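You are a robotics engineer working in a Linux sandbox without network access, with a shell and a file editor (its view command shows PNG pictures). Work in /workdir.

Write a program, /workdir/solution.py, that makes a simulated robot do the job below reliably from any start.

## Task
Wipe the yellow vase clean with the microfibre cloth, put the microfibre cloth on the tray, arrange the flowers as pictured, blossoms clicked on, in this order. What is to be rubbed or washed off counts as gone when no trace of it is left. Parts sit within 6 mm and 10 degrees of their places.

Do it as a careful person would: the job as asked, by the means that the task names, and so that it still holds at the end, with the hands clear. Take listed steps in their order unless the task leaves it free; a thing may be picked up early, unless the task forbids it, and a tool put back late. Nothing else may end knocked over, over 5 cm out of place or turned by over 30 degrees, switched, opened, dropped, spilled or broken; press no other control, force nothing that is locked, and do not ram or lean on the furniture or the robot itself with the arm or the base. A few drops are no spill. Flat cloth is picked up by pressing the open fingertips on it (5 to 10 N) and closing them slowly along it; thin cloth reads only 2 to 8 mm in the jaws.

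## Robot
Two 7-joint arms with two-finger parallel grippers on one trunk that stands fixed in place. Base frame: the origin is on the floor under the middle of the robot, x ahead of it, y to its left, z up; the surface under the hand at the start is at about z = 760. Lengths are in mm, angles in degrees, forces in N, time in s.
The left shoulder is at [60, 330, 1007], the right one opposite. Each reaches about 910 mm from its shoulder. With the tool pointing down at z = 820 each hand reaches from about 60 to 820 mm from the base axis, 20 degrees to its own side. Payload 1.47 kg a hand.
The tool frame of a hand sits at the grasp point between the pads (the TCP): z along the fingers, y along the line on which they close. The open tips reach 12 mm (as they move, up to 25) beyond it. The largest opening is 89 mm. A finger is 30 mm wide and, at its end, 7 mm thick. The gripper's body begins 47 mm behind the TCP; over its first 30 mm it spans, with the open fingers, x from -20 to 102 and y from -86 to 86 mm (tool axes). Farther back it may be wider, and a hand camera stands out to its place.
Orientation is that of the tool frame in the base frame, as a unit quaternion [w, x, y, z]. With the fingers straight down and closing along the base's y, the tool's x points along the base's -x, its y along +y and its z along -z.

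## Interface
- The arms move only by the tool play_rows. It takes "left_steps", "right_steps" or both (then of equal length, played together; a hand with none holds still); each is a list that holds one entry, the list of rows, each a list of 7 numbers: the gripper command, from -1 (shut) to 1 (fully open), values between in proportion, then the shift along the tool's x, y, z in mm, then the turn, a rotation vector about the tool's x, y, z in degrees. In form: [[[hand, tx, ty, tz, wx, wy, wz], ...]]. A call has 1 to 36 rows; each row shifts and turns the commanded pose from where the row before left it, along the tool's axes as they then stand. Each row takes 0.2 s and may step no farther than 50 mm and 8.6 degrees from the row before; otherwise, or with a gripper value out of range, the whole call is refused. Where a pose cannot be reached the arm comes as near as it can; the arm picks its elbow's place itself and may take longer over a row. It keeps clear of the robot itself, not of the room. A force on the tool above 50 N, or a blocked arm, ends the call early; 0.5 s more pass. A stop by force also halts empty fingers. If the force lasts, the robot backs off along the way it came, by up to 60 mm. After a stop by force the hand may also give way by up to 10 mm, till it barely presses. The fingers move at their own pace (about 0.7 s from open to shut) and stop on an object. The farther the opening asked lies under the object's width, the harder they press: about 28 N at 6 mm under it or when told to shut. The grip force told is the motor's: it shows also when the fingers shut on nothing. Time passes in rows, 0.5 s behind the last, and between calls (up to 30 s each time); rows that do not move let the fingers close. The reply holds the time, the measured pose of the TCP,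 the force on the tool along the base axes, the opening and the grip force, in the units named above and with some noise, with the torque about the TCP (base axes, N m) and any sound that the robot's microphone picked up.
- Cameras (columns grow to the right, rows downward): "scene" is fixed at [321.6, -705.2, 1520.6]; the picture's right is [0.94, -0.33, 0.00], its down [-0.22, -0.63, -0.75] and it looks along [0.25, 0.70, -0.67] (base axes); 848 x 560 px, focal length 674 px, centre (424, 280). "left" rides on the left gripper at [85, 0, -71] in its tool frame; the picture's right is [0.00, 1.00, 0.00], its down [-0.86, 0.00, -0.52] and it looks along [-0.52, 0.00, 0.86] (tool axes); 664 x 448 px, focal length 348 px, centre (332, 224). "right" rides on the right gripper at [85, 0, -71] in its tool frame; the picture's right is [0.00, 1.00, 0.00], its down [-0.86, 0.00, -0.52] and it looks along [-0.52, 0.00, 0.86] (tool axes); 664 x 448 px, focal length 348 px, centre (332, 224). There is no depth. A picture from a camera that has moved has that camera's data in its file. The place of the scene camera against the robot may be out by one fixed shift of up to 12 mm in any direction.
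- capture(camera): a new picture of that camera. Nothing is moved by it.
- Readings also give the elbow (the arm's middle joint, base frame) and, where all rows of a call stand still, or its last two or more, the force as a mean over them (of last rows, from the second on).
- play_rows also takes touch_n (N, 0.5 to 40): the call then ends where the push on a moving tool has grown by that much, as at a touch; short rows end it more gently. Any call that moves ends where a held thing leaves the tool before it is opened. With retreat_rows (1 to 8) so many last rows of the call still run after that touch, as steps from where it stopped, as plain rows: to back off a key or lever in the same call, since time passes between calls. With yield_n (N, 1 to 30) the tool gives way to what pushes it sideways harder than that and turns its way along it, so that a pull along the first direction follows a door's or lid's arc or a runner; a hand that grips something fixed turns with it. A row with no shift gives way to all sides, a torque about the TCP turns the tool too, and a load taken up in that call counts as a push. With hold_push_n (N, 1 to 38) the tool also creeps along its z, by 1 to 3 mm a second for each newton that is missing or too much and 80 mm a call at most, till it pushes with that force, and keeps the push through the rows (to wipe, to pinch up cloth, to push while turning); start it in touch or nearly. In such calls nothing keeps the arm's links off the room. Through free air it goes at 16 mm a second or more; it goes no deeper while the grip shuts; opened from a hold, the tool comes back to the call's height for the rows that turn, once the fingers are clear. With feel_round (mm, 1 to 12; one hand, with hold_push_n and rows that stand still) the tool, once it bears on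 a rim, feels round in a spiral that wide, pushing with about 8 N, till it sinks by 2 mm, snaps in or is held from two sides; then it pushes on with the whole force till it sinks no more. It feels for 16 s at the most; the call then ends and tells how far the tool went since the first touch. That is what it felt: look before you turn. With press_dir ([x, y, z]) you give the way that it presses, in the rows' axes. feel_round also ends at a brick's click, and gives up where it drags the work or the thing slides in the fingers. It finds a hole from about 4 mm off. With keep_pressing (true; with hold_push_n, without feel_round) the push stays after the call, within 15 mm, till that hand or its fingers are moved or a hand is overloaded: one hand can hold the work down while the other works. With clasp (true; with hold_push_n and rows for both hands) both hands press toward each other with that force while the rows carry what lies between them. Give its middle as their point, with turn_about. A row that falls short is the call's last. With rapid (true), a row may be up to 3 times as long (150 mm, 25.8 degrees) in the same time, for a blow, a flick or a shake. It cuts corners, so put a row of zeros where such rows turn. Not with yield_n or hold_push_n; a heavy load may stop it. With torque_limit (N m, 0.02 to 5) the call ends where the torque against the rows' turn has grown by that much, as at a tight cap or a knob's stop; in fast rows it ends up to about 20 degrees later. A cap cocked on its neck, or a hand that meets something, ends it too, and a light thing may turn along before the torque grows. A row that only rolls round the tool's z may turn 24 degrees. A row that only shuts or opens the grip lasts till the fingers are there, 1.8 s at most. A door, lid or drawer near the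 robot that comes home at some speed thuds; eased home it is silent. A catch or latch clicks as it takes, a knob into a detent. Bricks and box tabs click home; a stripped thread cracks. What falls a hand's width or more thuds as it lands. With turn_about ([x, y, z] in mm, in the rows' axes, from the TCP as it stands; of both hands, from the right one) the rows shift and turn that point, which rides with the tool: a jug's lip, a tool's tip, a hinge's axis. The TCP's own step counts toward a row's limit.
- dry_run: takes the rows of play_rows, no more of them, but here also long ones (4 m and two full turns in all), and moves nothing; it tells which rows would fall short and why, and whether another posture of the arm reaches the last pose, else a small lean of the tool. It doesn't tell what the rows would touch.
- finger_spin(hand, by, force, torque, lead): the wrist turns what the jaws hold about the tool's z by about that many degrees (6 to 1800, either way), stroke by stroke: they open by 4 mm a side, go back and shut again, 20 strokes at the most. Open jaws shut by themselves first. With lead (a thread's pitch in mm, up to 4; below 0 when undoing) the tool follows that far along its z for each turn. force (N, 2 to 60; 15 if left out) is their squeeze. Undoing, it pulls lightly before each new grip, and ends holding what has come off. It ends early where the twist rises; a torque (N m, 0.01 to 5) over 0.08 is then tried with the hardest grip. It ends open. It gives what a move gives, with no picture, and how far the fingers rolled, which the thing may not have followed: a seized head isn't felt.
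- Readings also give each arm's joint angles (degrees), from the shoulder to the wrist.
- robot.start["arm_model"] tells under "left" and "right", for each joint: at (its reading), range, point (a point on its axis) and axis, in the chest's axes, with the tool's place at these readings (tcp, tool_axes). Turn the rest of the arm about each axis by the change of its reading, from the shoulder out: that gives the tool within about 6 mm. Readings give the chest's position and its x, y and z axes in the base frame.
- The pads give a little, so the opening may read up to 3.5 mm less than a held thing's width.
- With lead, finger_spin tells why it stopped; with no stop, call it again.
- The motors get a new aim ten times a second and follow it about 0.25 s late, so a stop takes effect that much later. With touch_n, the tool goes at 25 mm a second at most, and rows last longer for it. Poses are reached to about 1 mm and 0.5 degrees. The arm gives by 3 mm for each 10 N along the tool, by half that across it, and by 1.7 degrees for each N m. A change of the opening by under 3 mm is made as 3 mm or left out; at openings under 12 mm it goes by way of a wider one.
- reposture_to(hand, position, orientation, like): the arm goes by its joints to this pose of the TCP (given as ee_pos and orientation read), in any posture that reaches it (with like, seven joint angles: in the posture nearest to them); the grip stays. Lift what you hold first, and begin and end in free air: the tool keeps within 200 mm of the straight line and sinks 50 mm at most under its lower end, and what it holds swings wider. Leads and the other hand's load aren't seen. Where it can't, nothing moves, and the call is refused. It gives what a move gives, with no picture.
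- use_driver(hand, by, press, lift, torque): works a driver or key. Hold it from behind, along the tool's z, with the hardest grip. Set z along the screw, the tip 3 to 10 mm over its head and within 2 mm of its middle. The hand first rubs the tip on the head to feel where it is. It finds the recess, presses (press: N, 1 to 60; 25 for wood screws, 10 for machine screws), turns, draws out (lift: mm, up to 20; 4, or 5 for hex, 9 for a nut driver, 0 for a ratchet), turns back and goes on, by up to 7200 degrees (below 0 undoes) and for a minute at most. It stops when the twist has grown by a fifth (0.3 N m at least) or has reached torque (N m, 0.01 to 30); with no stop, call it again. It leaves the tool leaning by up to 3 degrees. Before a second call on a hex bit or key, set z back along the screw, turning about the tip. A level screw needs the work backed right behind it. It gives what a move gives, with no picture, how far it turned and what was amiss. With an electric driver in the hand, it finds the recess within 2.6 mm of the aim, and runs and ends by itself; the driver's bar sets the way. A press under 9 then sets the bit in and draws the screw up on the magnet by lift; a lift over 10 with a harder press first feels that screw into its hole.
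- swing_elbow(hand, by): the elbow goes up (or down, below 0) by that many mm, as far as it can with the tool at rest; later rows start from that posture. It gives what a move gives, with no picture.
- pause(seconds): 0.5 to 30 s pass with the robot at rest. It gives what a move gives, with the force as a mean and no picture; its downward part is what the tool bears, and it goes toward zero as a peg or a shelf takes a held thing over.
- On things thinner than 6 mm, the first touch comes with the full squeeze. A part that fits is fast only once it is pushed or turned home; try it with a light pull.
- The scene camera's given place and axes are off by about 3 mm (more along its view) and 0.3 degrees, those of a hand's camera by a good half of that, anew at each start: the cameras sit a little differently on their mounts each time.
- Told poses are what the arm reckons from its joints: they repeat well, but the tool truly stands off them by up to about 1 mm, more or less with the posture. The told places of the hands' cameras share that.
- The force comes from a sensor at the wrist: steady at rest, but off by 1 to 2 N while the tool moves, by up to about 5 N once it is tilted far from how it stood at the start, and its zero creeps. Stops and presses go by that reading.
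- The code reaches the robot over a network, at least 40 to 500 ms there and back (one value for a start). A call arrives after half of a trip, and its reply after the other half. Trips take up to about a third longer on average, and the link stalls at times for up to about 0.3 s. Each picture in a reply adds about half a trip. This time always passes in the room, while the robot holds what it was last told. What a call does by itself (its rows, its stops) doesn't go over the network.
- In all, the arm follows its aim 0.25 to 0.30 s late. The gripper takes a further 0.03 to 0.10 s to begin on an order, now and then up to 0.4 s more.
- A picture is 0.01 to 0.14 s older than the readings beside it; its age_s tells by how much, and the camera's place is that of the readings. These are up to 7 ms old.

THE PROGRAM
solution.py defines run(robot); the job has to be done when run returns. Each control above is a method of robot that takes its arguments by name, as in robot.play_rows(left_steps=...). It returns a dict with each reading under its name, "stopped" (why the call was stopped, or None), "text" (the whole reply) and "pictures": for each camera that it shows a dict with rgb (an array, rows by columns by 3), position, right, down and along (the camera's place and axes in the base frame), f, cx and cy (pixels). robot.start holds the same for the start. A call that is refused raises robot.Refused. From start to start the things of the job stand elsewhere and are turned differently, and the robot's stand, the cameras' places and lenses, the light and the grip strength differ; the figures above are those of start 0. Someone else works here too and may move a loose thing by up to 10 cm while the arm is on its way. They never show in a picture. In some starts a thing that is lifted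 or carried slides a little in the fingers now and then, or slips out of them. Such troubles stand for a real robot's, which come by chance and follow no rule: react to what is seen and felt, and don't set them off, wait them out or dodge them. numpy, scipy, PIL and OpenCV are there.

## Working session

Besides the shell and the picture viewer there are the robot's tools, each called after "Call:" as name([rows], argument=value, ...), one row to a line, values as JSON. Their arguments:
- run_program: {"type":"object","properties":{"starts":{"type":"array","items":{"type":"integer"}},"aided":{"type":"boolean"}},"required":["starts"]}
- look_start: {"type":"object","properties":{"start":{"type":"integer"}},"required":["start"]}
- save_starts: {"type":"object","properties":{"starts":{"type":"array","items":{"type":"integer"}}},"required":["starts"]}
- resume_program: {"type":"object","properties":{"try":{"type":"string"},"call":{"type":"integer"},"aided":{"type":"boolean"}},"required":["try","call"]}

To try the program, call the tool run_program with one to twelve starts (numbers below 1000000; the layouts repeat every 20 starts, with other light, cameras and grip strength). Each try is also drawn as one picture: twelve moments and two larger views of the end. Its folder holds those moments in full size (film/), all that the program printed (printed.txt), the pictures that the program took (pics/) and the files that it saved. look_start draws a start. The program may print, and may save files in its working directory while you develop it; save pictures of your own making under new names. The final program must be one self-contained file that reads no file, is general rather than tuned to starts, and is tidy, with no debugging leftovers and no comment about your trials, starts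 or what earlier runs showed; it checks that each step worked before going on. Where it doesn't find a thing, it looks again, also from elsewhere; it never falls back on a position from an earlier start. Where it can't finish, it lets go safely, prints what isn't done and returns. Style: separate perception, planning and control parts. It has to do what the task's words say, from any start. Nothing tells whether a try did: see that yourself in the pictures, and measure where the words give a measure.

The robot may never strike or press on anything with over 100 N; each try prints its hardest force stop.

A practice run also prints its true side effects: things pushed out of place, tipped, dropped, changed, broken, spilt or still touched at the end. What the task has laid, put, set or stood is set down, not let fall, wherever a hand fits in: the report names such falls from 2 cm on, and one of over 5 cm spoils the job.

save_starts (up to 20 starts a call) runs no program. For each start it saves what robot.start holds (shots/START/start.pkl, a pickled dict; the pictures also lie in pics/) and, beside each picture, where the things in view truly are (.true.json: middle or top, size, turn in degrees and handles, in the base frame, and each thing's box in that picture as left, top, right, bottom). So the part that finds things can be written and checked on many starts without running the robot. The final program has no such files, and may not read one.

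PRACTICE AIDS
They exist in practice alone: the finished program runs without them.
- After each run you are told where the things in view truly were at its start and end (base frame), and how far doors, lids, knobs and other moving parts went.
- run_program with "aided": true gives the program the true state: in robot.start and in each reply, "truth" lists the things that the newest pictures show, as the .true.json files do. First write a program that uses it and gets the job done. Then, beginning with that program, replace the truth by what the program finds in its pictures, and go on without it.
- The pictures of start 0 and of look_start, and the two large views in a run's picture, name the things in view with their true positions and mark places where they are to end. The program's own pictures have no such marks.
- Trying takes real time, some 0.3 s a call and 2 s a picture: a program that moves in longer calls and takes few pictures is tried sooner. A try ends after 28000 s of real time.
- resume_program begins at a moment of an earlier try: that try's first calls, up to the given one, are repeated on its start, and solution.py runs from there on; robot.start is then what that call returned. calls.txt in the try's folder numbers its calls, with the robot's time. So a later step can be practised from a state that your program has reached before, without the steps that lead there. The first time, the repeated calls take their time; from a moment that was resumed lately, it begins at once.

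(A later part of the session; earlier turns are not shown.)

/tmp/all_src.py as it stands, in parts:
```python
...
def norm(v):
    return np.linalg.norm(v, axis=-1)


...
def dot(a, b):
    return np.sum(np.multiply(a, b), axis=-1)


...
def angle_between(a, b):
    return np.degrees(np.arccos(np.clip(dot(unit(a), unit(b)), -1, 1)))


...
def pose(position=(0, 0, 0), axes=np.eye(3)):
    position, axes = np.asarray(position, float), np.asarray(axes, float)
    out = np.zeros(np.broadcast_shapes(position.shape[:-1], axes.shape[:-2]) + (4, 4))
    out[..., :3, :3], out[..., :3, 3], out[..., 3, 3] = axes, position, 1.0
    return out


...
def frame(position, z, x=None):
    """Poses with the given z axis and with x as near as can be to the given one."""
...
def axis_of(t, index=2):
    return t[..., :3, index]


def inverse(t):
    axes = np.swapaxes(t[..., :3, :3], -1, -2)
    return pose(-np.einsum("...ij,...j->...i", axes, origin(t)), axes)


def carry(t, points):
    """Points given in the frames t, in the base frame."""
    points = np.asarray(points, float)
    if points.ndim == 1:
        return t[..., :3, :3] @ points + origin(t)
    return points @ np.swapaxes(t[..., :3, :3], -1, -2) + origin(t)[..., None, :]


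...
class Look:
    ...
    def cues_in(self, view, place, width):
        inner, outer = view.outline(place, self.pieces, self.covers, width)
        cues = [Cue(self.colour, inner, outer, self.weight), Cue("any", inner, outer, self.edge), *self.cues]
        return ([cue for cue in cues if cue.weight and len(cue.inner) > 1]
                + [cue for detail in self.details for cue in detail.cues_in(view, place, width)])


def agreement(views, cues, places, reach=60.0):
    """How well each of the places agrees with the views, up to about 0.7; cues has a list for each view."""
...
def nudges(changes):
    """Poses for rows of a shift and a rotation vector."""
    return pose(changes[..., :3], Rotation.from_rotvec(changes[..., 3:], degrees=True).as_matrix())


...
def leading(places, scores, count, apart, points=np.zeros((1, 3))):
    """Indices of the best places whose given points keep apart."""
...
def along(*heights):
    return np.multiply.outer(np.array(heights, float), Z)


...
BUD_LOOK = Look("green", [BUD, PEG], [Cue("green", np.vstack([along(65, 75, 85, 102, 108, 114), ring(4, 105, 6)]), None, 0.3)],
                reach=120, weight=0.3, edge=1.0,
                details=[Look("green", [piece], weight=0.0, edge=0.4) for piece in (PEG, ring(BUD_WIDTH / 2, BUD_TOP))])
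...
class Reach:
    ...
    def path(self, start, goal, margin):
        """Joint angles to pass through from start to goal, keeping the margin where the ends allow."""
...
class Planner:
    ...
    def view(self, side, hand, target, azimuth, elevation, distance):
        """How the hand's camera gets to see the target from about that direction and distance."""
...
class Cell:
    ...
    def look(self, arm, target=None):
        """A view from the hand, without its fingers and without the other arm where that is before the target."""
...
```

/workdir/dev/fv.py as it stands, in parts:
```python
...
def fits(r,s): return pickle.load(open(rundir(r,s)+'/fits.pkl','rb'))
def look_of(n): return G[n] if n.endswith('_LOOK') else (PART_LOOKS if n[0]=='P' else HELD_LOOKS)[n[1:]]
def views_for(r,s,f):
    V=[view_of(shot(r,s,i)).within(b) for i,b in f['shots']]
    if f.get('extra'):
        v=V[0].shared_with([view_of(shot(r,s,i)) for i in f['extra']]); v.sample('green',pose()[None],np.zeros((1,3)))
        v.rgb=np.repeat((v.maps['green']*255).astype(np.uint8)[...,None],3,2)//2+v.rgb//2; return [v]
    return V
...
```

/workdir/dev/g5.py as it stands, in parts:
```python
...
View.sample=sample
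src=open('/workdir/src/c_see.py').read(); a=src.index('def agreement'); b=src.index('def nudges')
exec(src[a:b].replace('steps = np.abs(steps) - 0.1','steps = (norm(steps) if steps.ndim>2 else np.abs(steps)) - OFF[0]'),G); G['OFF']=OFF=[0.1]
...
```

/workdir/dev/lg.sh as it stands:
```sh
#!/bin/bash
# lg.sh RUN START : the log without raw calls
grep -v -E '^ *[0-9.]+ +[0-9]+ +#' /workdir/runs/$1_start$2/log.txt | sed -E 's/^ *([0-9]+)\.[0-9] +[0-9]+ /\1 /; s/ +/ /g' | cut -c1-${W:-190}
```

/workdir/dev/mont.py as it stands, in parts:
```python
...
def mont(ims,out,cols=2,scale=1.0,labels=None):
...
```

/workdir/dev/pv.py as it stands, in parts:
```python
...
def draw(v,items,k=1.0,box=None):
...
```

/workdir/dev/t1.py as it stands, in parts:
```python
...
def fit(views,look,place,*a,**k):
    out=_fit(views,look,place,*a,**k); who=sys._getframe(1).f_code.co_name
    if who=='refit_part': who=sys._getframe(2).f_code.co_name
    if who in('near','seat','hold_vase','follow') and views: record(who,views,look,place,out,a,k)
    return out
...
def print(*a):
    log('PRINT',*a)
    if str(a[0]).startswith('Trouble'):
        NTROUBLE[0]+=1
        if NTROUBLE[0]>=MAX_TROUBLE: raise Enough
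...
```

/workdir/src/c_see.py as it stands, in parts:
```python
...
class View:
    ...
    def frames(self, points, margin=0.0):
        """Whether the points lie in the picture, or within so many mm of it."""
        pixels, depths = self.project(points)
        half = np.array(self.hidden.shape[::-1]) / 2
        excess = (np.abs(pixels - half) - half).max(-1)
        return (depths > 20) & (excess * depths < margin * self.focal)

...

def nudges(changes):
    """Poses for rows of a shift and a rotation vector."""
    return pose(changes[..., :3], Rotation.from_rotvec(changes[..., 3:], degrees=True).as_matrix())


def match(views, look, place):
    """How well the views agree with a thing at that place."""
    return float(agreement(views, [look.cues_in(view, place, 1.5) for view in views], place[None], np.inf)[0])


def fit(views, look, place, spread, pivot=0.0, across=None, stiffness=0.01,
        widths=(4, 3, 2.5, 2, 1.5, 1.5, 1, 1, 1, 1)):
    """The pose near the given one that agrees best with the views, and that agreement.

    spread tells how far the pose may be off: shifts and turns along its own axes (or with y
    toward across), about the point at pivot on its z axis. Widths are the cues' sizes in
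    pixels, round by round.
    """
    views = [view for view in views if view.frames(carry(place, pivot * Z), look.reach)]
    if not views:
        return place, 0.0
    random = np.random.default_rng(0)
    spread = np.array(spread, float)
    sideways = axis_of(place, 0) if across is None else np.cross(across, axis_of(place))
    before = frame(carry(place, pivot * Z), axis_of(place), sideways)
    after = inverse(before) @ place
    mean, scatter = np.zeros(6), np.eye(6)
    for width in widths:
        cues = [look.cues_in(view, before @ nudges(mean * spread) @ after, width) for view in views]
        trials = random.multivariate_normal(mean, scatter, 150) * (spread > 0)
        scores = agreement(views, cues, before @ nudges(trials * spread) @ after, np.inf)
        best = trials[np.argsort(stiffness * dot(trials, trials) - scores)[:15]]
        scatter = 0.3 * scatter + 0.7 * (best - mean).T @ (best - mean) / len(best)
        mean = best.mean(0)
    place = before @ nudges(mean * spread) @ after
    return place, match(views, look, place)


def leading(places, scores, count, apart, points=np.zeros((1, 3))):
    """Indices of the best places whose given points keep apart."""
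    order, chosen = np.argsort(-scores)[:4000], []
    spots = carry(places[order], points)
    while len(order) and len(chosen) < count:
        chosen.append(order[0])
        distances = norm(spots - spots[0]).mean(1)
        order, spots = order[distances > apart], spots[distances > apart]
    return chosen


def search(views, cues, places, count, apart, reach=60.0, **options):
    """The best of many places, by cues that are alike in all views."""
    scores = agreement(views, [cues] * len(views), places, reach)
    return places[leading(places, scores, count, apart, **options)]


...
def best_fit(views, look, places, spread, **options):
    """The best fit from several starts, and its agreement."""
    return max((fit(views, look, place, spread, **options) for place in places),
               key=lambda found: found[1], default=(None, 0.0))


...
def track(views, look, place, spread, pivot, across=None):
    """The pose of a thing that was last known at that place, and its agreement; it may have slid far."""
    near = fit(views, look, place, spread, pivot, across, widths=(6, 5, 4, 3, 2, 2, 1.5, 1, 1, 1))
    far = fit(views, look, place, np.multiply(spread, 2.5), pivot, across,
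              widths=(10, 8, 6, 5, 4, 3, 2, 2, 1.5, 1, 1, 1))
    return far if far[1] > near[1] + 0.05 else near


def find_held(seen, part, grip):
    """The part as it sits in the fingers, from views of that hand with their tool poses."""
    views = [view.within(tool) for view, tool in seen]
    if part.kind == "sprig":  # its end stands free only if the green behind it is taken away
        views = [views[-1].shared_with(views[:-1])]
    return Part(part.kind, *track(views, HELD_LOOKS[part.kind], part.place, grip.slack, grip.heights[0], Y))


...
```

```bash
cd /workdir/dev; cat > h1.py <<'EOF'
from fv import *
import os
def cases(who,runs=('017','018')):
    for d in sorted(glob.glob('/workdir/runs/0*_start*')):
        r,s=os.path.basename(d).split('_start')
        if r in runs and os.path.exists(d+'/fits.pkl'):
            for i,f in enumerate(fits(r,s)):
                if f['who']==who and f['look'] in('BUD_LOOK',): yield r,s,i,f
def scan(views,look,place,spread,pivot,across=None,n=8000,keep=6,width=2.5):
    random=np.random.default_rng(0); spread=np.array(spread,float)
    sideways = axis_of(place, 0) if across is None else np.cross(across, axis_of(place))
    before = frame(carry(place, pivot * Z), axis_of(place), sideways); after=inverse(before)@place
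    trials=random.normal(size=(n,6))*(spread>0)*np.linspace(0.5,2.2,n)[:,None]
    places=before@nudges(trials*spread)@after
    cues=[look.cues_in(v,place,width) for v in views]
    sc=agreement(views,cues,places,np.inf)
    idx=leading(places,sc,keep,4,along(111))
    return [(fit(views,look,places[i],(0.8,0.8,1,3,3,0),105,widths=(2.5,2,1.5,1.5,1,1,1)),sc[i]) for i in idx]
if __name__=='__main__':
    ims=[]
    for r,s,i,f in cases('hand_over'):
        V=views_for(r,s,f); t=time.time()
        a=f['args']; out=scan(V,BUD_LOOK,f['before'],a[0],a[1],a[2] if len(a)>2 else None)
        out.sort(key=lambda o:-o[0][1])
        print(r,s,i,'was %.2f'%f['score'],' | '.join('%.2f(%.2f) %s'%(o[0][1],o[1],(carry(o[0][0],111*Z)-carry(f['before'],111*Z)).round().astype(int)) for o in out[:5]),'%.1fs'%(time.time()-t))
        if r=='018': ims+=[draw(v,[(BUD_LOOK,out[0][0][0])],1.8,(carry(out[0][0][0],108*Z),50)) for v in V[::3]]
    mont(ims,'/workdir/v/m.png',8,1.0)
EOF
python h1.py
```

```text
018 120 5 was 0.55 0.69(0.73) [-1 -3 -1] | 0.69(0.72) [-2 -6 -1] | 0.64(0.69) [0 1 0] | 0.62(0.66) [-3 -9 -1] | 0.55(0.64) [2 7 0] 0.5s
018 120 11 was 0.61 0.69(0.74) [-2 -3  1] | 0.66(0.70) [-5 -6  1] | 0.66(0.71) [ 1 -1  1] | 0.57(0.65) [-8 -9  1] | 0.57(0.64) [  7 -14  -4] 0.4s
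018 120 17 was 0.48 0.70(0.75) [-1 -4 -1] | 0.67(0.73) [ 0 -1 -1] | 0.66(0.59) [-1 -6 -2] | 0.64(0.71) [-2 -8 -2] | 0.60(0.67) [ 2  3 -1] 0.4s
018 120 27 was 0.50 0.66(0.73) [ 5 -3  0] | 0.66(0.72) [ 2 -1  0] | 0.62(0.69) [ 8 -5 -1] | 0.61(0.69) [-1  3  0] | 0.60(0.63) [ -9   7 -14] 0.4s
018 122 5 was 0.61 0.68(0.73) [2 5 2] | 0.66(0.71) [1 2 2] | 0.62(0.66) [4 8 2] | 0.58(0.68) [ 0 -2  1] | 0.57(0.64) [ 3  1 -1] 0.4s
018 122 7 was 0.58 0.75(0.79) [-1  4 -1] | 0.74(0.77) [-3  6 -1] | 0.70(0.65) [-4  8 -1] | 0.70(0.75) [ 1  1 -1] | 0.58(0.67) [ 4 -3  0] 0.4s
018 122 12 was 0.59 0.67(0.74) [ 0 -1  4] | 0.65(0.71) [-2 -3  3] | 0.63(0.70) [3 1 6] | 0.59(0.68) [-6 -6  0] | 0.55(0.63) [6 3 5] 0.4s
018 122 20 was 0.58 0.68(0.73) [1 1 2] | 0.67(0.71) [4 4 2] | 0.62(0.68) [-2 -2  3] | 0.59(0.64) [  3 -17  -3] | 0.55(0.66) [ 8  8 -1] 0.4s
018 122 29 was 0.60 0.72(0.77) [ 1 -1  2] | 0.68(0.75) [-2  0  3] | 0.67(0.74) [ 3 -3  2] | 0.59(0.68) [-7  4  3] | 0.57(0.67) [ 9 -5  1] 0.4s
018 125 14 was 0.54 0.79(0.82) [-1 -1  1] | 0.78(0.80) [-1 -3 -3] | 0.72(0.73) [-2  0  3] | 0.71(0.76) [ 1 -5 -7] | 0.67(0.72) [  2  -8 -12] 0.5s
018 125 17 was 0.51 0.66(0.74) [-2 -2  3] | 0.64(0.72) [0 1 5] | 0.60(0.69) [-5 -4  1] | 0.58(0.63) [2 3 5] | 0.52(0.64) [14  8 -3] 0.4s
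018 131 6 was 0.65 0.80(0.82) [ 1 -2  3] | 0.79(0.80) [ 2 -4  1] | 0.79(0.78) [ 1 -1  6] | 0.68(0.74) [ 3 -6 -4] | 0.68(0.73) [ 4 -8 -8] 0.4s
018 131 11 was 0.55 0.71(0.76) [ 1 -1  0] | 0.70(0.73) [ 1 -3  0] | 0.67(0.74) [2 2 0] | 0.63(0.65) [ 0 -6  0] | 0.58(0.66) [ -1 -10   0] 0.4s
018 131 16 was 0.61 0.80(0.82) [ 2 -1  3] | 0.78(0.79) [ 3 -3  1] | 0.77(0.80) [1 0 6] | 0.69(0.73) [ 4 -6 -4] | 0.66(0.75) [ 1  0 13] 0.4s
018 131 21 was 0.63 0.75(0.79) [ 0  4 -2] | 0.72(0.77) [-4  5 -3] | 0.71(0.75) [ 2  1 -1] | 0.66(0.72) [-8  8 -4] | 0.65(0.72) [6 0 1] 0.5s
018 131 30 was 0.46 0.70(0.74) [1 1 1] | 0.66(0.72) [ 4 -2  1] | 0.62(0.70) [-2  5  1] | 0.60(0.68) [11 -7  0] | 0.57(0.67) [ 14 -11   0] 0.4s
```

```bash
cd /workdir; cp -r src src_bak2; python - <<'EOF'
import re
p='/workdir/src/c_see.py'; s=open(p).read()
old=s[s.index('def nudges(changes):'):s.index('def match(views')]
new='''def nudged(place, changes, pivot, across):
    """The place after rows of a shift and a rotation vector.

    They count along its own axes (or with y toward across), about the point at pivot on its z axis.
    """
    sideways = axis_of(place, 0) if across is None else np.cross(across, axis_of(place))
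    hinge = frame(carry(place, pivot * Z), axis_of(place), sideways)
    moves = pose(changes[..., :3], Rotation.from_rotvec(changes[..., 3:], degrees=True).as_matrix())
    return hinge @ moves @ inverse(hinge) @ place


'''
s=s.replace(old,new)
old=s[s.index('    """The pose near the given one that agrees best'):s.index('def leading(')]
new='''    """The pose near the given one that agrees best with the views, and that agreement.

    spread tells how far the pose may be off, as a row for nudged. Widths are the cues' sizes in
    pixels, round by round.
    """
    views = [view for view in views if view.frames(carry(place, pivot * Z), look.reach)]
    if not views:
        return place, 0.0
    random, spread = np.random.default_rng(0), np.array(spread, float)
    mean, scatter = np.zeros(6), np.eye(6)
    for width in widths:
        cues = [look.cues_in(view, nudged(place, mean * spread, pivot, across), width) for view in views]
        trials = random.multivariate_normal(mean, scatter, 150) * (spread > 0)
        scores = agreement(views, cues, nudged(place, trials * spread, pivot, across), np.inf)
        best = trials[np.argsort(stiffness * dot(trials, trials) - scores)[:15]]
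        scatter = 0.3 * scatter + 0.7 * (best - mean).T @ (best - mean) / len(best)
        mean = best.mean(0)
    place = nudged(place, mean * spread, pivot, across)
    return place, match(views, look, place)


'''
s=s.replace(old,new)
old=s[s.index('    near = fit(views, look, place, spread, pivot, across, widths=(6'):s.index('def find_held(')]
new='''    trials = np.random.default_rng(0).normal(size=(12000, 6)) * np.linspace(0.3, 2.5, 12000)[:, None]
    places = nudged(place, trials * spread, pivot, across)
    scores = agreement(views, [look.cues_in(view, place, 2.5) for view in views], places, np.inf)
    starts = places[leading(places, scores - 0.002 * dot(trials, trials), 4, 3, np.vstack(look.pieces)[::8])]
    return best_fit(views, look, starts, np.multiply(spread, 0.3), pivot=pivot, across=across, stiffness=0.002,
                    widths=(2.5, 2, 2, 1.5, 1.5, 1, 1, 1, 1, 1))


'''
s=s.replace(old,new)
open(p,'w').write(s)
EOF
cd dev; cat > h2.py <<'EOF'
from fv import *
import os
def cases(whos,runs):
    for d in sorted(glob.glob('/workdir/runs/0*_start*')):
        r,s=os.path.basename(d).split('_start')
        if r in runs and os.path.exists(d+'/fits.pkl'):
            for i,f in enumerate(fits(r,s)):
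                if f['who'] in whos: yield r,s,i,f
if __name__=='__main__':
  for r,s,i,f in cases(sys.argv[1].split(','),sys.argv[2].split(',')):
    V=views_for(r,s,f); t=time.time(); L=look_of(f['look']); top={'BUD_LOOK':111,'STEM_LOOK':0,'Pholder':50}.get(f['look'],0)
    p,sc=track(V,L,f['before'],*f['args'],**f['kw'])
    d=lambda q:(carry(q,top*Z)-carry(f['before'],top*Z)).round(1)
    print(r,s,i,f['who'][:9],f['look'][:6],'was %.2f'%match(V,L,f['after']),d(f['after']),'now %.2f'%sc,d(p),'ang %.1f %.1f'%(angle_between(axis_of(f['after']),axis_of(f['before'])),angle_between(axis_of(p),axis_of(f['before']))),'%.1fs'%(time.time()-t))
EOF
python h2.py hand_over,find_planted 018
```

```text
018 120 5 hand_over BUD_LO was 0.56 [  8.5 -18.4  -5.5] now 0.69 [-1.3 -3.9 -0.8] ang 5.4 1.3 0.6s
018 120 9 find_plan BUD_LO was 0.73 [ 0.1  2.5 -0.4] now 0.73 [ 0.1  2.5 -0.4] ang 1.5 1.5 0.5s
018 120 11 hand_over BUD_LO was 0.61 [  1.7 -19.5  -4.2] now 0.69 [-1.7 -3.2  0.9] ang 9.8 1.0 0.5s
018 120 15 find_plan BUD_LO was 0.79 [ 3.3  0.9 -1.5] now 0.79 [ 3.3  0.6 -1. ] ang 2.2 2.1 0.5s
018 120 17 hand_over BUD_LO was 0.49 [  7.1   9.4 -12. ] now 0.70 [-0.6 -4.  -1.3] ang 9.4 0.9 0.5s
018 120 21 find_plan BUD_LO was 0.75 [-1.1  1.3 -1.7] now 0.75 [-0.2  1.7 -2.4] ang 1.3 1.4 0.5s
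018 120 25 find_plan BUD_LO was 0.75 [ 0.9 -3.1 -0.5] now 0.75 [ 1.  -3.1 -0.6] ang 1.9 2.0 0.5s
018 120 27 hand_over BUD_LO was 0.49 [ -4.7   0.4 -10.9] now 0.67 [ 3.7 -1.9 -0.2] ang 6.2 1.7 0.5s
018 122 5 hand_over BUD_LO was 0.61 [ 11.2 -13.3  -4.1] now 0.69 [2.3 4.6 2.1] ang 7.5 1.1 0.5s
018 122 7 hand_over BUD_LO was 0.73 [-1.   4.6 -1.4] now 0.76 [-1.7  4.9 -1. ] ang 1.0 1.7 0.5s
018 122 10 find_plan BUD_LO was 0.70 [-1.9 -0.1 -2.2] now 0.70 [-0.9  0.4 -3.8] ang 1.1 0.6 0.4s
018 122 12 hand_over BUD_LO was 0.64 [-0.1 -1.7  4.2] now 0.67 [-1.2 -2.2  3.2] ang 1.2 1.9 0.5s
018 122 17 find_plan BUD_LO was 0.68 [ 4.2  3.2 -1. ] now 0.68 [ 4.2  3.2 -1. ] ang 3.2 3.2 0.5s
018 122 20 hand_over BUD_LO was 0.59 [  2.5 -17.3  -2.6] now 0.68 [1.2 0.7 2.6] ang 8.1 0.4 0.5s
018 122 26 find_plan BUD_LO was 0.76 [-1.3  2.6 -3.4] now 0.76 [-0.   3.1 -4.2] ang 2.3 2.5 0.5s
018 122 29 hand_over BUD_LO was 0.71 [ 1.  -1.4  2.6] now 0.72 [ 0.3 -1.1  2.4] ang 0.9 0.8 0.5s
018 122 32 find_plan BUD_LO was 0.74 [ 1.4 -0.4 -4.3] now 0.76 [ 2.5 -0.5 -6.7] ang 1.7 2.7 0.5s
018 125 8 find_plan BUD_LO was 0.70 [ 4.1  0.  -0.6] now 0.70 [ 4.1 -0.1 -0.8] ang 2.5 2.5 0.5s
018 125 12 find_plan BUD_LO was 0.72 [ 3.1  2.2 -2.5] now 0.72 [ 3.3  1.2 -3.1] ang 2.6 2.5 0.5s
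018 125 14 hand_over BUD_LO was 0.54 [  5.8 -10.3  11.6] now 0.79 [-0.8 -2.3 -0.9] ang 9.8 1.1 0.5s
018 125 17 hand_over BUD_LO was 0.43 [ 5.4  2.8 -4.3] now 0.66 [-2.2 -1.5  3.2] ang 4.3 2.5 0.5s
018 125 26 find_plan BUD_LO was 0.77 [-1.8  2.8 -1.9] now 0.77 [-1.8  3.1 -2.2] ang 2.3 2.4 0.5s
018 131 6 hand_over BUD_LO was 0.79 [ 1.7 -2.8  3.4] now 0.80 [ 1.6 -2.5  3.1] ang 2.2 0.4 0.5s
018 131 9 find_plan BUD_LO was 0.71 [-1.  -0.1 -2.1] now 0.71 [-1.  -0.1 -2.1] ang 0.6 0.6 0.5s
018 131 11 hand_over BUD_LO was 0.68 [ 1.8 -1.2 -0.2] now 0.71 [ 1.3 -0.6  0.1] ang 1.6 1.0 0.5s
018 131 14 find_plan BUD_LO was 0.68 [ 5.   1.2 -2.2] now 0.69 [ 5.4  1.4 -2.4] ang 3.3 3.6 0.5s
018 131 16 hand_over BUD_LO was 0.79 [ 2.1 -1.9  2.7] now 0.80 [ 2.  -1.3  3.1] ang 1.4 2.0 0.5s
018 131 19 find_plan BUD_LO was 0.73 [-3.   3.1 -1.9] now 0.73 [-3.   3.2 -1.8] ang 2.8 2.8 0.5s
018 131 21 hand_over BUD_LO was 0.73 [-0.   3.9 -2.2] now 0.75 [-0.6  3.9 -2. ] ang 0.4 0.9 0.5s
018 131 27 find_plan BUD_LO was 0.72 [ 1.  -2.1 -1. ] now 0.72 [ 1.  -3.6 -3. ] ang 1.5 2.6 0.6s
018 131 30 hand_over BUD_LO was 0.47 [ 3.7 -0.1 -5.4] now 0.70 [1.4 1.1 1.3] ang 4.4 0.1 0.5s
018 131 34 find_plan BUD_LO was 0.68 [-4.  -0.2 -3. ] now 0.69 [-2.6 -1.1 -5.6] ang 2.8 2.7 0.6s
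018 131 37 find_plan BUD_LO was 0.53 [ 4.  -0.1  1. ] now 0.53 [ 4.4 -0.1  1. ] ang 2.4 2.6 0.7s
018 131 41 find_plan BUD_LO was 0.55 [ 3.1  0.9 -0.6] now 0.55 [ 3.1  0.8 -0.7] ang 1.9 1.9 0.7s
018 131 45 find_plan BUD_LO was 0.73 [ 3.3 -1.3  1.1] now 0.73 [ 3.5 -1.3  1.4] ang 2.2 2.4 0.7s
018 131 49 find_plan BUD_LO was 0.51 [ 0.2 -8.4 -2.4] now 0.53 [ -0.4 -10.3   0.1] ang 5.2 5.9 0.7s
```

```bash
cd /workdir/dev; python h2.py find_held 018
```

```text
018 120 1 find_held Pholde was 0.61 [-0.2 -0.6  0.3] now 0.60 [ 0.1 -0.5 -0.1] ang 0.8 1.4 0.6s
018 120 7 find_held STEM_L was 0.57 [ 0.5 -1.1  0. ] now 0.58 [-0.1 -1.4  2.2] ang 0.3 2.7 0.1s
018 120 13 find_held STEM_L was 0.63 [-0.2 -0.3 -0.1] now 0.63 [ 0.1 -0.3 -1.4] ang 0.8 1.2 0.1s
018 120 19 find_held STEM_L was 0.56 [ 0.5 -3.  -0.2] now 0.57 [-0.3 -3.3  3.2] ang 1.2 3.0 0.1s
018 120 23 find_held STEM_L was 0.59 [-0.7  1.4  0.7] now 0.59 [-0.7  1.4  1. ] ang 0.7 0.6 0.1s
018 122 1 find_held Pholde was 0.58 [-0.   0.5 -0.4] now 0.59 [ 0.5  1.1 -0.6] ang 2.3 3.5 0.7s
018 122 8 find_held STEM_L was 0.58 [-8.1 -2.2  2.1] now 0.57 [-8.5 -2.3  3. ] ang 6.4 5.9 0.1s
018 122 13 find_held STEM_L was 0.50 [0.8 0.9 0.1] now 0.52 [0.8 0.7 0. ] ang 0.3 0.9 0.1s
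018 122 15 find_held STEM_L was 0.50 [4.8 0.1 0. ] now 0.53 [ 4.4 -0.   1.2] ang 2.4 0.8 0.1s
018 122 24 find_held STEM_L was 0.55 [-2.8 -1.1  0.9] now 0.57 [-2.8 -1.1  1.2] ang 1.5 1.7 0.1s
018 122 30 find_held STEM_L was 0.58 [-4.4 -1.   1.2] now 0.60 [-4.6 -1.   1.5] ang 2.9 2.7 0.1s
018 125 1 find_held Pholde was 0.56 [-0.   2.6 -0. ] now 0.57 [ 1.9  2.5 -1.9] ang 1.4 5.1 0.6s
018 125 6 find_held STEM_L was 0.37 [-0.2 -1.1  0.1] now 0.37 [-1.2 -1.1  2.4] ang 0.5 0.2 0.1s
018 125 10 find_held STEM_L was 0.50 [-1.  -2.1  0.7] now 0.51 [-1.4 -2.1  1.5] ang 1.2 2.4 0.1s
018 125 24 find_held STEM_L was 0.62 [-1.4  0.6 -0.3] now 0.62 [-1.3  0.6 -0.8] ang 1.3 1.5 0.1s
018 131 1 find_held Pholde was 0.57 [-0.2  1.3 -0.7] now 0.57 [-0.   1.2 -0.9] ang 2.1 2.8 0.7s
018 131 7 find_held STEM_L was 0.56 [ 1.9  2.7 -0.1] now 0.56 [1.7 2.8 0.3] ang 1.7 1.8 0.1s
018 131 12 find_held STEM_L was 0.52 [-1.7  3.4  0.1] now 0.54 [-1.9  3.5  0.6] ang 1.6 2.7 0.1s
018 131 17 find_held STEM_L was 0.53 [-2.4  0.7  0.2] now 0.56 [-2.5  0.8  0.6] ang 1.7 2.7 0.1s
018 131 22 find_held STEM_L was 0.58 [-14.8   0.1   4.9] now 0.60 [-16.    0.3   8.8] ang 8.8 9.5 0.1s
018 131 25 find_held STEM_L was 0.56 [ 1.9 -4.   0.2] now 0.57 [ 1.5 -4.2  1.9] ang 1.9 3.2 0.1s
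018 131 32 find_held STEM_L was 0.57 [-1.  -0.3  0.9] now 0.58 [-1.3 -0.3  2.2] ang 0.8 0.8 0.1s
018 131 36 find_held Hwhite was 0.62 [ 0.6 -0.  -1.3] now 0.63 [ 2.7 -1.3 -3.4] ang 0.7 2.9 1.0s
018 131 40 find_held Hpink was 0.66 [-4.  -0.7 -2. ] now 0.65 [-4.3 -0.6 -1.8] ang 2.9 2.9 0.9s
018 131 44 find_held Hpink was 0.70 [ 1.7 -1.6 -0.6] now 0.72 [ 1.8 -1.6 -0.7] ang 1.7 2.0 0.9s
018 131 48 find_held Hpink was 0.51 [-0.4 -1.9 -1.1] now 0.56 [ 2.3 -1.5 -4.2] ang 0.7 2.8 0.9s
```

```bash
cd /workdir; python - <<'EOF'
p='/workdir/src/c_see.py'; s=open(p).read()
old=s[s.index('def fit(views, look, place, spread'):s.index('def leading(')]
new='''def fit(views, look, place, spread, pivot=0.0, across=None, stiffness=0.01,
        widths=(4, 3, 2.5, 2, 1.5, 1.5, 1, 1, 1, 1), start=None):
    """The pose near the given one that agrees best with the views, and that agreement.

    spread tells how far the pose may be off, as a row for nudged; start, in shares of it, narrows
    the search. Widths are the cues' sizes in pixels, round by round.
    """
    views = [view for view in views if view.frames(carry(place, pivot * Z), look.reach)]
    if not views:
        return place, 0.0
    random, spread = np.random.default_rng(0), np.array(spread, float)
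    mean, scatter = (np.zeros(6), np.eye(6)) if start is None else (start, 0.12 * np.eye(6))
    for width in widths:
        cues = [look.cues_in(view, nudged(place, mean * spread, pivot, across), width) for view in views]
        trials = random.multivariate_normal(mean, scatter, 150) * (spread > 0)
        scores = agreement(views, cues, nudged(place, trials * spread, pivot, across), np.inf)
        best = trials[np.argsort(stiffness * dot(trials, trials) - scores)[:15]]
        scatter = 0.3 * scatter + 0.7 * (best - mean).T @ (best - mean) / len(best)
        mean = best.mean(0)
    place = nudged(place, mean * spread, pivot, across)
    return place, match(views, look, place)


'''
s=s.replace(old,new)
old=s[s.index('    trials = np.random.default_rng(0).normal(size=(12000'):s.index('def find_held(')]
new='''    trials = np.random.default_rng(0).normal(size=(12000, 6)) * np.outer(np.linspace(0.3, 2.5, 12000), np.sign(spread))
    places = nudged(place, trials * spread, pivot, across)
    scores = agreement(views, [look.cues_in(view, place, 2.5) for view in views], places, np.inf)
    best = None
    for i in leading(places, scores - 0.03 * norm(trials), 4, 3, np.vstack(look.pieces)[::8]):
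        found = fit(views, look, place, spread, pivot, across, 0.007, (2.5, 2, 2, 1.5, 1.5, 1, 1, 1, 1, 1), trials[i])
        best = found if best is None or found[1] > best[1] + 0.02 else best
    return best


'''
s=s.replace(old,new)
open(p,'w').write(s)
EOF
cd dev; python h2.py hand_over,find_planted,find_held 018 | cut -c5-
```

```text
120 1 find_held Pholde was 0.61 [-0.2 -0.6  0.3] now 0.61 [-0.3 -0.6  0.4] ang 0.8 0.7 0.7s
120 5 hand_over BUD_LO was 0.56 [  8.5 -18.4  -5.5] now 0.69 [-1.3 -3.  -0.7] ang 5.4 1.1 0.5s
120 7 find_held STEM_L was 0.57 [ 0.5 -1.1  0. ] now 0.57 [ 0.4 -1.1  0.2] ang 0.3 0.3 0.1s
120 9 find_plan BUD_LO was 0.73 [ 0.1  2.5 -0.4] now 0.73 [ 0.1  2.6 -0.5] ang 1.5 1.5 0.5s
120 11 hand_over BUD_LO was 0.61 [  1.7 -19.5  -4.2] now 0.69 [-1.7 -3.2  1. ] ang 9.8 1.6 0.5s
120 13 find_held STEM_L was 0.63 [-0.2 -0.3 -0.1] now 0.63 [-0.2 -0.2 -0. ] ang 0.8 0.7 0.1s
120 15 find_plan BUD_LO was 0.79 [ 3.3  0.9 -1.5] now 0.79 [ 3.3  1.2 -1.7] ang 2.2 2.3 0.6s
120 17 hand_over BUD_LO was 0.49 [  7.1   9.4 -12. ] now 0.70 [-0.4 -3.5 -1.3] ang 9.4 0.6 0.5s
120 19 find_held STEM_L was 0.56 [ 0.5 -3.  -0.2] now 0.57 [ 0.5 -3.   0. ] ang 1.2 1.0 0.1s
120 21 find_plan BUD_LO was 0.75 [-1.1  1.3 -1.7] now 0.75 [-1.   1.3 -1.8] ang 1.3 1.3 0.5s
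120 23 find_held STEM_L was 0.59 [-0.7  1.4  0.7] now 0.58 [-0.6  1.4  0.6] ang 0.7 0.8 0.1s
120 25 find_plan BUD_LO was 0.75 [ 0.9 -3.1 -0.5] now 0.75 [ 1.  -3.1 -0.6] ang 1.9 2.0 0.6s
120 27 hand_over BUD_LO was 0.49 [ -4.7   0.4 -10.9] now 0.67 [ 3.5 -1.8 -0.3] ang 6.2 1.4 0.5s
122 1 find_held Pholde was 0.58 [-0.   0.5 -0.4] now 0.58 [ 0.1  0.8 -0.5] ang 2.3 2.5 0.7s
122 5 hand_over BUD_LO was 0.61 [ 11.2 -13.3  -4.1] now 0.68 [2.3 4.7 2.1] ang 7.5 0.9 0.5s
122 7 hand_over BUD_LO was 0.73 [-1.   4.6 -1.4] now 0.76 [-1.4  4.4 -0.9] ang 1.0 1.6 0.5s
122 8 find_held STEM_L was 0.58 [-8.1 -2.2  2.1] now 0.57 [-8.2 -2.3  2.3] ang 6.4 6.1 0.1s
122 10 find_plan BUD_LO was 0.70 [-1.9 -0.1 -2.2] now 0.70 [-1.8 -0.  -2.4] ang 1.1 1.1 0.4s
122 12 hand_over BUD_LO was 0.64 [-0.1 -1.7  4.2] now 0.67 [-0.2 -1.2  3.9] ang 1.2 1.8 0.6s
122 13 find_held STEM_L was 0.50 [0.8 0.9 0.1] now 0.50 [0.8 1.  0.1] ang 0.3 0.7 0.1s
122 15 find_held STEM_L was 0.50 [4.8 0.1 0. ] now 0.50 [4.8 0.1 0. ] ang 2.4 2.3 0.1s
122 17 find_plan BUD_LO was 0.68 [ 4.2  3.2 -1. ] now 0.68 [ 4.2  3.3 -0.9] ang 3.2 3.2 0.6s
122 20 hand_over BUD_LO was 0.59 [  2.5 -17.3  -2.6] now 0.68 [2.5 2.2 2.3] ang 8.1 0.4 0.6s
122 24 find_held STEM_L was 0.55 [-2.8 -1.1  0.9] now 0.57 [-2.8 -1.1  1.1] ang 1.5 1.6 0.1s
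122 26 find_plan BUD_LO was 0.76 [-1.3  2.6 -3.4] now 0.76 [-1.   2.7 -3.5] ang 2.3 2.3 0.6s
122 29 hand_over BUD_LO was 0.71 [ 1.  -1.4  2.6] now 0.73 [ 0.6 -1.3  2.3] ang 0.9 0.7 0.6s
122 30 find_held STEM_L was 0.58 [-4.4 -1.   1.2] now 0.60 [-4.5 -1.   1.2] ang 2.9 2.8 0.1s
122 32 find_plan BUD_LO was 0.74 [ 1.4 -0.4 -4.3] now 0.75 [ 1.6 -0.5 -4.8] ang 1.7 1.9 0.6s
125 1 find_held Pholde was 0.56 [-0.   2.6 -0. ] now 0.57 [0.1 2.4 0. ] ang 1.4 1.8 0.7s
125 6 find_held STEM_L was 0.37 [-0.2 -1.1  0.1] now 0.37 [-0.5 -1.1  0.5] ang 0.5 0.8 0.1s
125 8 find_plan BUD_LO was 0.70 [ 4.1  0.  -0.6] now 0.70 [ 4.1  0.  -0.6] ang 2.5 2.5 0.6s
125 10 find_held STEM_L was 0.50 [-1.  -2.1  0.7] now 0.52 [-1.5 -2.1  2.2] ang 1.2 2.1 0.1s
125 12 find_plan BUD_LO was 0.72 [ 3.1  2.2 -2.5] now 0.72 [ 3.1  2.2 -2.5] ang 2.6 2.6 0.6s
125 14 hand_over BUD_LO was 0.54 [  5.8 -10.3  11.6] now 0.79 [-0.9 -2.1 -0.7] ang 9.8 1.1 0.6s
125 17 hand_over BUD_LO was 0.43 [ 5.4  2.8 -4.3] now 0.66 [-2.2 -1.5  3.2] ang 4.3 2.6 0.5s
125 24 find_held STEM_L was 0.62 [-1.4  0.6 -0.3] now 0.59 [-1.6  0.7  0.3] ang 1.3 0.8 0.1s
125 26 find_plan BUD_LO was 0.77 [-1.8  2.8 -1.9] now 0.77 [-1.8  2.9 -2. ] ang 2.3 2.3 0.5s
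131 1 find_held Pholde was 0.57 [-0.2  1.3 -0.7] now 0.57 [-0.   1.2 -0.9] ang 2.1 2.6 0.6s
131 6 hand_over BUD_LO was 0.79 [ 1.7 -2.8  3.4] now 0.80 [ 1.6 -2.6  3. ] ang 2.2 1.0 0.5s
131 7 find_held STEM_L was 0.56 [ 1.9  2.7 -0.1] now 0.56 [ 1.9  2.8 -0.1] ang 1.7 1.6 0.1s
131 9 find_plan BUD_LO was 0.71 [-1.  -0.1 -2.1] now 0.71 [-1.  -0.  -2.2] ang 0.6 0.6 0.5s
131 11 hand_over BUD_LO was 0.68 [ 1.8 -1.2 -0.2] now 0.71 [ 1.3 -0.8  0. ] ang 1.6 0.6 0.5s
131 12 find_held STEM_L was 0.52 [-1.7  3.4  0.1] now 0.54 [-1.7  3.5  0.3] ang 1.6 2.6 0.1s
131 14 find_plan BUD_LO was 0.68 [ 5.   1.2 -2.2] now 0.69 [ 5.4  1.4 -2.3] ang 3.3 3.6 0.5s
131 16 hand_over BUD_LO was 0.79 [ 2.1 -1.9  2.7] now 0.80 [ 1.9 -1.3  3.3] ang 1.4 1.5 0.5s
131 17 find_held STEM_L was 0.53 [-2.4  0.7  0.2] now 0.54 [-2.2  0.8  0.1] ang 1.7 1.4 0.1s
131 19 find_plan BUD_LO was 0.73 [-3.   3.1 -1.9] now 0.73 [-3.   3.1 -1.9] ang 2.8 2.8 0.5s
131 21 hand_over BUD_LO was 0.73 [-0.   3.9 -2.2] now 0.75 [-0.8  4.  -2. ] ang 0.4 0.6 0.5s
131 22 find_held STEM_L was 0.58 [-14.8   0.1   4.9] now 0.59 [-14.8   0.2   5.2] ang 8.8 8.8 0.1s
131 25 find_held STEM_L was 0.56 [ 1.9 -4.   0.2] now 0.56 [ 2.  -4.  -0.1] ang 1.9 1.7 0.1s
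131 27 find_plan BUD_LO was 0.72 [ 1.  -2.1 -1. ] now 0.72 [ 1.  -2.1 -1.1] ang 1.5 1.5 0.6s
131 30 hand_over BUD_LO was 0.47 [ 3.7 -0.1 -5.4] now 0.70 [1.4 1.1 1.2] ang 4.4 1.3 0.5s
131 32 find_held STEM_L was 0.57 [-1.  -0.3  0.9] now 0.58 [-1.  -0.3  1. ] ang 0.8 1.0 0.1s
131 34 find_plan BUD_LO was 0.68 [-4.  -0.2 -3. ] now 0.69 [-3.5  0.1 -4.4] ang 2.8 2.7 0.6s
131 36 find_held Hwhite was 0.62 [ 0.6 -0.  -1.3] now 0.62 [ 0.7 -0.  -1.4] ang 0.7 0.4 1.0s
131 37 find_plan BUD_LO was 0.53 [ 4.  -0.1  1. ] now 0.53 [ 4.3 -0.1  0.9] ang 2.4 2.6 0.6s
131 40 find_held Hpink was 0.66 [-4.  -0.7 -2. ] now 0.66 [-3.7 -0.7 -2.3] ang 2.9 3.1 1.0s
131 41 find_plan BUD_LO was 0.55 [ 3.1  0.9 -0.6] now 0.55 [ 3.1  0.8 -0.6] ang 1.9 1.9 0.6s
131 44 find_held Hpink was 0.70 [ 1.7 -1.6 -0.6] now 0.71 [ 2.  -1.6 -0.8] ang 1.7 2.0 1.0s
131 45 find_plan BUD_LO was 0.73 [ 3.3 -1.3  1.1] now 0.73 [ 3.3 -1.3  1.1] ang 2.2 2.2 0.6s
131 48 find_held Hpink was 0.51 [-0.4 -1.9 -1.1] now 0.53 [-0.5 -1.9 -1.7] ang 0.7 2.2 0.9s
131 49 find_plan BUD_LO was 0.51 [ 0.2 -8.4 -2.4] now 0.51 [ 0.1 -8.6 -2.1] ang 5.2 5.3 0.6s
```

```bash
cd /workdir/dev; W=150 ./lg.sh 018 131 | awk '$1>=445' | grep -v "pick ->"
```

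```text
447 fit30 hand_over BUD_LOOK 4@104 0.46 d [-0.3, 1.9, 1.8] [3.7, -0.1, -5.4] err [-1.2 2.1 -3.6] tilt 64/61
447 SET_DOWN left
455 touch -> True 5.98 
457 PRINT Trouble: the bud is not made out in the hand.
457 PICK sprig 2
471 relocate -> fit31 sprig 0.70 [ 429. -249. 772.] err [-1.7 1.2 1.5] tilt 80/81
475 touch -> False 0.9 
476 seize -> right bud 11.1
483 PLANT 2 r c0.4 [494, 178, 1008] t23 
488 fit32 find_held STEM_LOOK 4@112 0.58 d [-1.0, -0.3, 0.9] [0.5, -0.7, 0.4] err [-1.9 1.1 -2.1] tilt 20/21
488 fit33 near Pholder 4@112 0.49 d [-1.5, 0.7, -0.5] [-1.5, 0.7, -0.5] err [-0.5 1.4 -0.9] tilt 0/0
493 touch -> True 5.12 
500 fit34 find_planted BUD_LOOK 4@116 0.68 d [1.1, 0.5, -1.3] [-4.0, -0.2, -3.0] err [-1.2 1.5 -3.2] tilt 22/23
500 PICK white 0
516 relocate -> fit35 white 0.75 [387. -27. 772.] err [ 4.8 -1.8 1.1] tilt 0/0
521 touch -> False 0.22 
522 seize -> left petals 31.5
527 CLICK 0 l c0.1 [538, 213, 1051] t10 
534 fit36 find_held Hwhite 5@125 0.63 d [0.6, -0.0, -1.3] [0.8, -0.2, -1.4] err [4.2 1.1 1.2] tilt 1/0
534 fit37 find_planted BUD_LOOK 5@125 0.61 d [-0.6, 0.0, 1.0] [4.0, -0.1, 1.0] err [-1.1 -1.6 -2. ] tilt 2/0
538 touch -> True 9.19 
539 press -> 15 [544.9, 211.8, 1051.5] snap
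550 fit38 follow Pwhite 4@129 0.79 d [4.6, -1.5, 0.3] [4.8, -1.6, 0.2] err [3.7 0.7 0.2] tilt 2/3
550 PICK pink 4
560 relocate -> fit39 pink 0.70 [ 531. -118. 785.] err [5.3 0.1 1.6] tilt 1/0
566 touch -> False 0.46 snap
567 seize -> left petals 31.5
572 CLICK 4 l c0.2 [591, 260, 1021] t23 
580 fit40 find_held Hpink 5@138 0.67 d [-4.0, -0.7, -2.0] [-5.1, -0.7, -2.0] err [ 1.9 1.5 -1.3] tilt 20/19
580 fit41 find_planted BUD_LOOK 5@138 0.61 d [-0.3, 0.1, 0.8] [3.1, 0.9, -0.6] err [ 0.4 0.4 -2.1] tilt 25/23
585 touch -> True 7.99 
586 press -> 15 [597.7, 263.8, 1014.1] snap
594 fit42 follow Ppink 4@142 0.61 d [-1.1, -0.3, 0.6] [-1.9, -0.2, 0.8] err [ 3.7 2.9 -1.3] tilt 23/23
594 PICK pink 1
605 relocate -> fit43 pink 0.68 [496. 67. 784.] err [ 0.5 -3. 1.1] tilt 1/0
609 touch -> False 0.41 snap
610 seize -> left petals 31.5
617 CLICK 1 l c0.2 [490, 262, 1023] t14 
624 fit44 find_held Hpink 5@151 0.70 d [1.7, -1.6, -0.6] [1.1, -1.3, -0.4] err [ 2.3 -1.5 2.7] tilt 24/23
624 fit45 find_planted BUD_LOOK 5@151 0.72 d [-0.5, 0.1, -0.4] [3.3, -1.3, 1.1] err [ 0.7 -0.7 -1.5] tilt 21/23
628 touch -> True 9.61 
629 press -> 15 [495.9, 259.5, 1023.5] snap
637 fit46 follow Ppink 4@155 0.68 d [2.8, -2.0, 1.5] [2.4, -1.5, 1.3] err [ 2. -2.7 2.8] tilt 22/23
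637 PICK pink 3
645 relocate -> fit47 pink 0.73 [ 526. -187. 772.] err [-4.4 -1.3 1.3] tilt 1/0
651 touch -> False 0.72 snap
652 seize -> left petals 31.5
656 CLICK 3 l c0.2 [584, 161, 1023] t25 
662 fit48 find_held Hpink 5@164 0.51 d [-0.4, -1.9, -1.1] [-0.3, -1.7, -1.1] err [-2. -1.6 -1.3] tilt 21/23
662 fit49 find_planted BUD_LOOK 5@164 0.57 d [0.1, 1.2, 0.8] [0.2, -8.4, -2.4] err [-1.9 1.6 -1.4] tilt 26/23
665 touch -> True 8.72 
667 press -> 15 [581.6, 151.0, 1017.6] snap
673 fit50 follow Ppink 3@167 0.69 d [-3.0, 1.3, 2.0] [-2.7, 2.4, 2.3] err [-3.5 -2.9 1.5] tilt 24/23
673 PICK pink 2
683 relocate -> fit51 pink 0.58 [587. -43. 783.] err [ 2.4 -2.5 2.3] tilt 70/69
683 PICK pink 2
691 relocate -> fit52 pink 0.48 [584. -42. 784.] err [-1. -2. 2.8] tilt 69/69
691 PICK pink 2
709 relocate -> fit53 pink 0.50 [585. -39. 784.] err [0.4 1. 2.6] tilt 69/69
714 touch -> False 0.65 
716 seize -> right sides 10.8
718 PRINT Trouble: the pink blossom has slipped out of the right hand.
718 SURVEY
737 PRINT Trouble: the right arm was stopped: stopped (right hand): the held thing left the tool; the commanded pose is now the measured one.
737 ENOUGH
737 END
```

```bash
cd /workdir/dev; for s in 46 57; do W=150 ./lg.sh 018 $s; echo; done
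```

```text
0 SURVEY
32 survey -> ho 0.53 sp 0.64 sp 0.57 sp 0.57 sp 0.56 sp 0.55 wh 0.54 wh 0.23 pi 0.50 pi 0.48 pi 0.52 pi 0.44
32 INSPECT
71 inspect -> Mark(azimuth=np.float64(174.75), height=np.float64(81.0), sweep=np.float64(12.75), rise=np.float64(15.0))
71 TURN_VASE -104.75
76 fit0 hold_vase VASE_LOOK 1@10 0.28 d [2.0, 2.2, 0.0] [2.0, 2.2, 0.0] err [-1.9 1. 0. ] tilt 0/0
79 touch -> False 0.53 
88 turn_vase -> -104.55
88 INSPECT
102 inspect -> Mark(azimuth=np.float64(73.905), height=np.float64(80.25), sweep=np.float64(12.404999999999994), rise=np.float64(17.25))
102 RUB
104 PINCH_CLOTH
112 touch -> True 16.34 
135 fit1 hold_vase VASE_LOOK 1@14 0.36 d [-1.1, -6.9, 0.0] [-1.1, -6.9, 0.0] err [ 0.1 -4.5 0. ] tilt 0/0
139 touch -> False 0.86 
144 touch -> True 29.47 
161 LAY_CLOTH
174 touch -> True 15.94 
178 FIND_TRACE
200 find_trace -> None
200 TURN_VASE 103.8
205 fit2 hold_vase VASE_LOOK 1@17 0.32 d [-0.8, -2.5, 0.0] [-0.8, -2.5, 0.0] err [1.1 0.2 0. ] tilt 0/0
209 touch -> False 0.63 
218 turn_vase -> -0.63
218 CHECK_CLOTH
229 ENOUGH
229 END

0 SURVEY
35 PRINT Trouble: the leaflet is not seen.
35 SURVEY
72 survey -> ho 0.60 sp 0.62 sp 0.60 sp 0.63 sp 0.58 sp 0.55 wh 0.63 wh 0.29 pi 0.60 pi 0.48 pi 0.53 pi 0.56
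72 INSPECT
112 inspect -> Mark(azimuth=np.float64(165.0), height=np.float64(75.0), sweep=np.float64(13.5), rise=np.float64(16.5))
112 TURN_VASE -85.0
118 fit0 hold_vase VASE_LOOK 1@18 0.33 d [-1.6, 5.3, 0.0] [-1.6, 5.3, 0.0] err [-2.2 2.9 0. ] tilt 0/0
123 touch -> False 0.76 
133 turn_vase -> -85.17
133 INSPECT
139 inspect -> Mark(azimuth=np.float64(84.0), height=np.float64(80.175), sweep=np.float64(13.5), rise=np.float64(15.825000000000003))
139 RUB
148 PINCH_CLOTH
163 touch -> True 13.7 
181 fit1 hold_vase VASE_LOOK 1@22 0.39 d [-1.7, -8.3, 0.0] [-1.7, -8.3, 0.0] err [-0.4 -3.7 0. ] tilt 0/0
186 touch -> False 0.41 
193 touch -> True 22.39 
211 LAY_CLOTH
225 touch -> True 19.04 
229 FIND_TRACE
245 find_trace -> None
245 TURN_VASE 94.17
250 fit2 hold_vase VASE_LOOK 1@25 0.36 d [2.9, -1.8, 0.0] [2.9, -1.8, 0.0] err [2.8 2.5 0. ] tilt 0/0
254 touch -> False 0.85 
264 turn_vase -> 9.05
264 CHECK_CLOTH
267 ENOUGH
267 END
```

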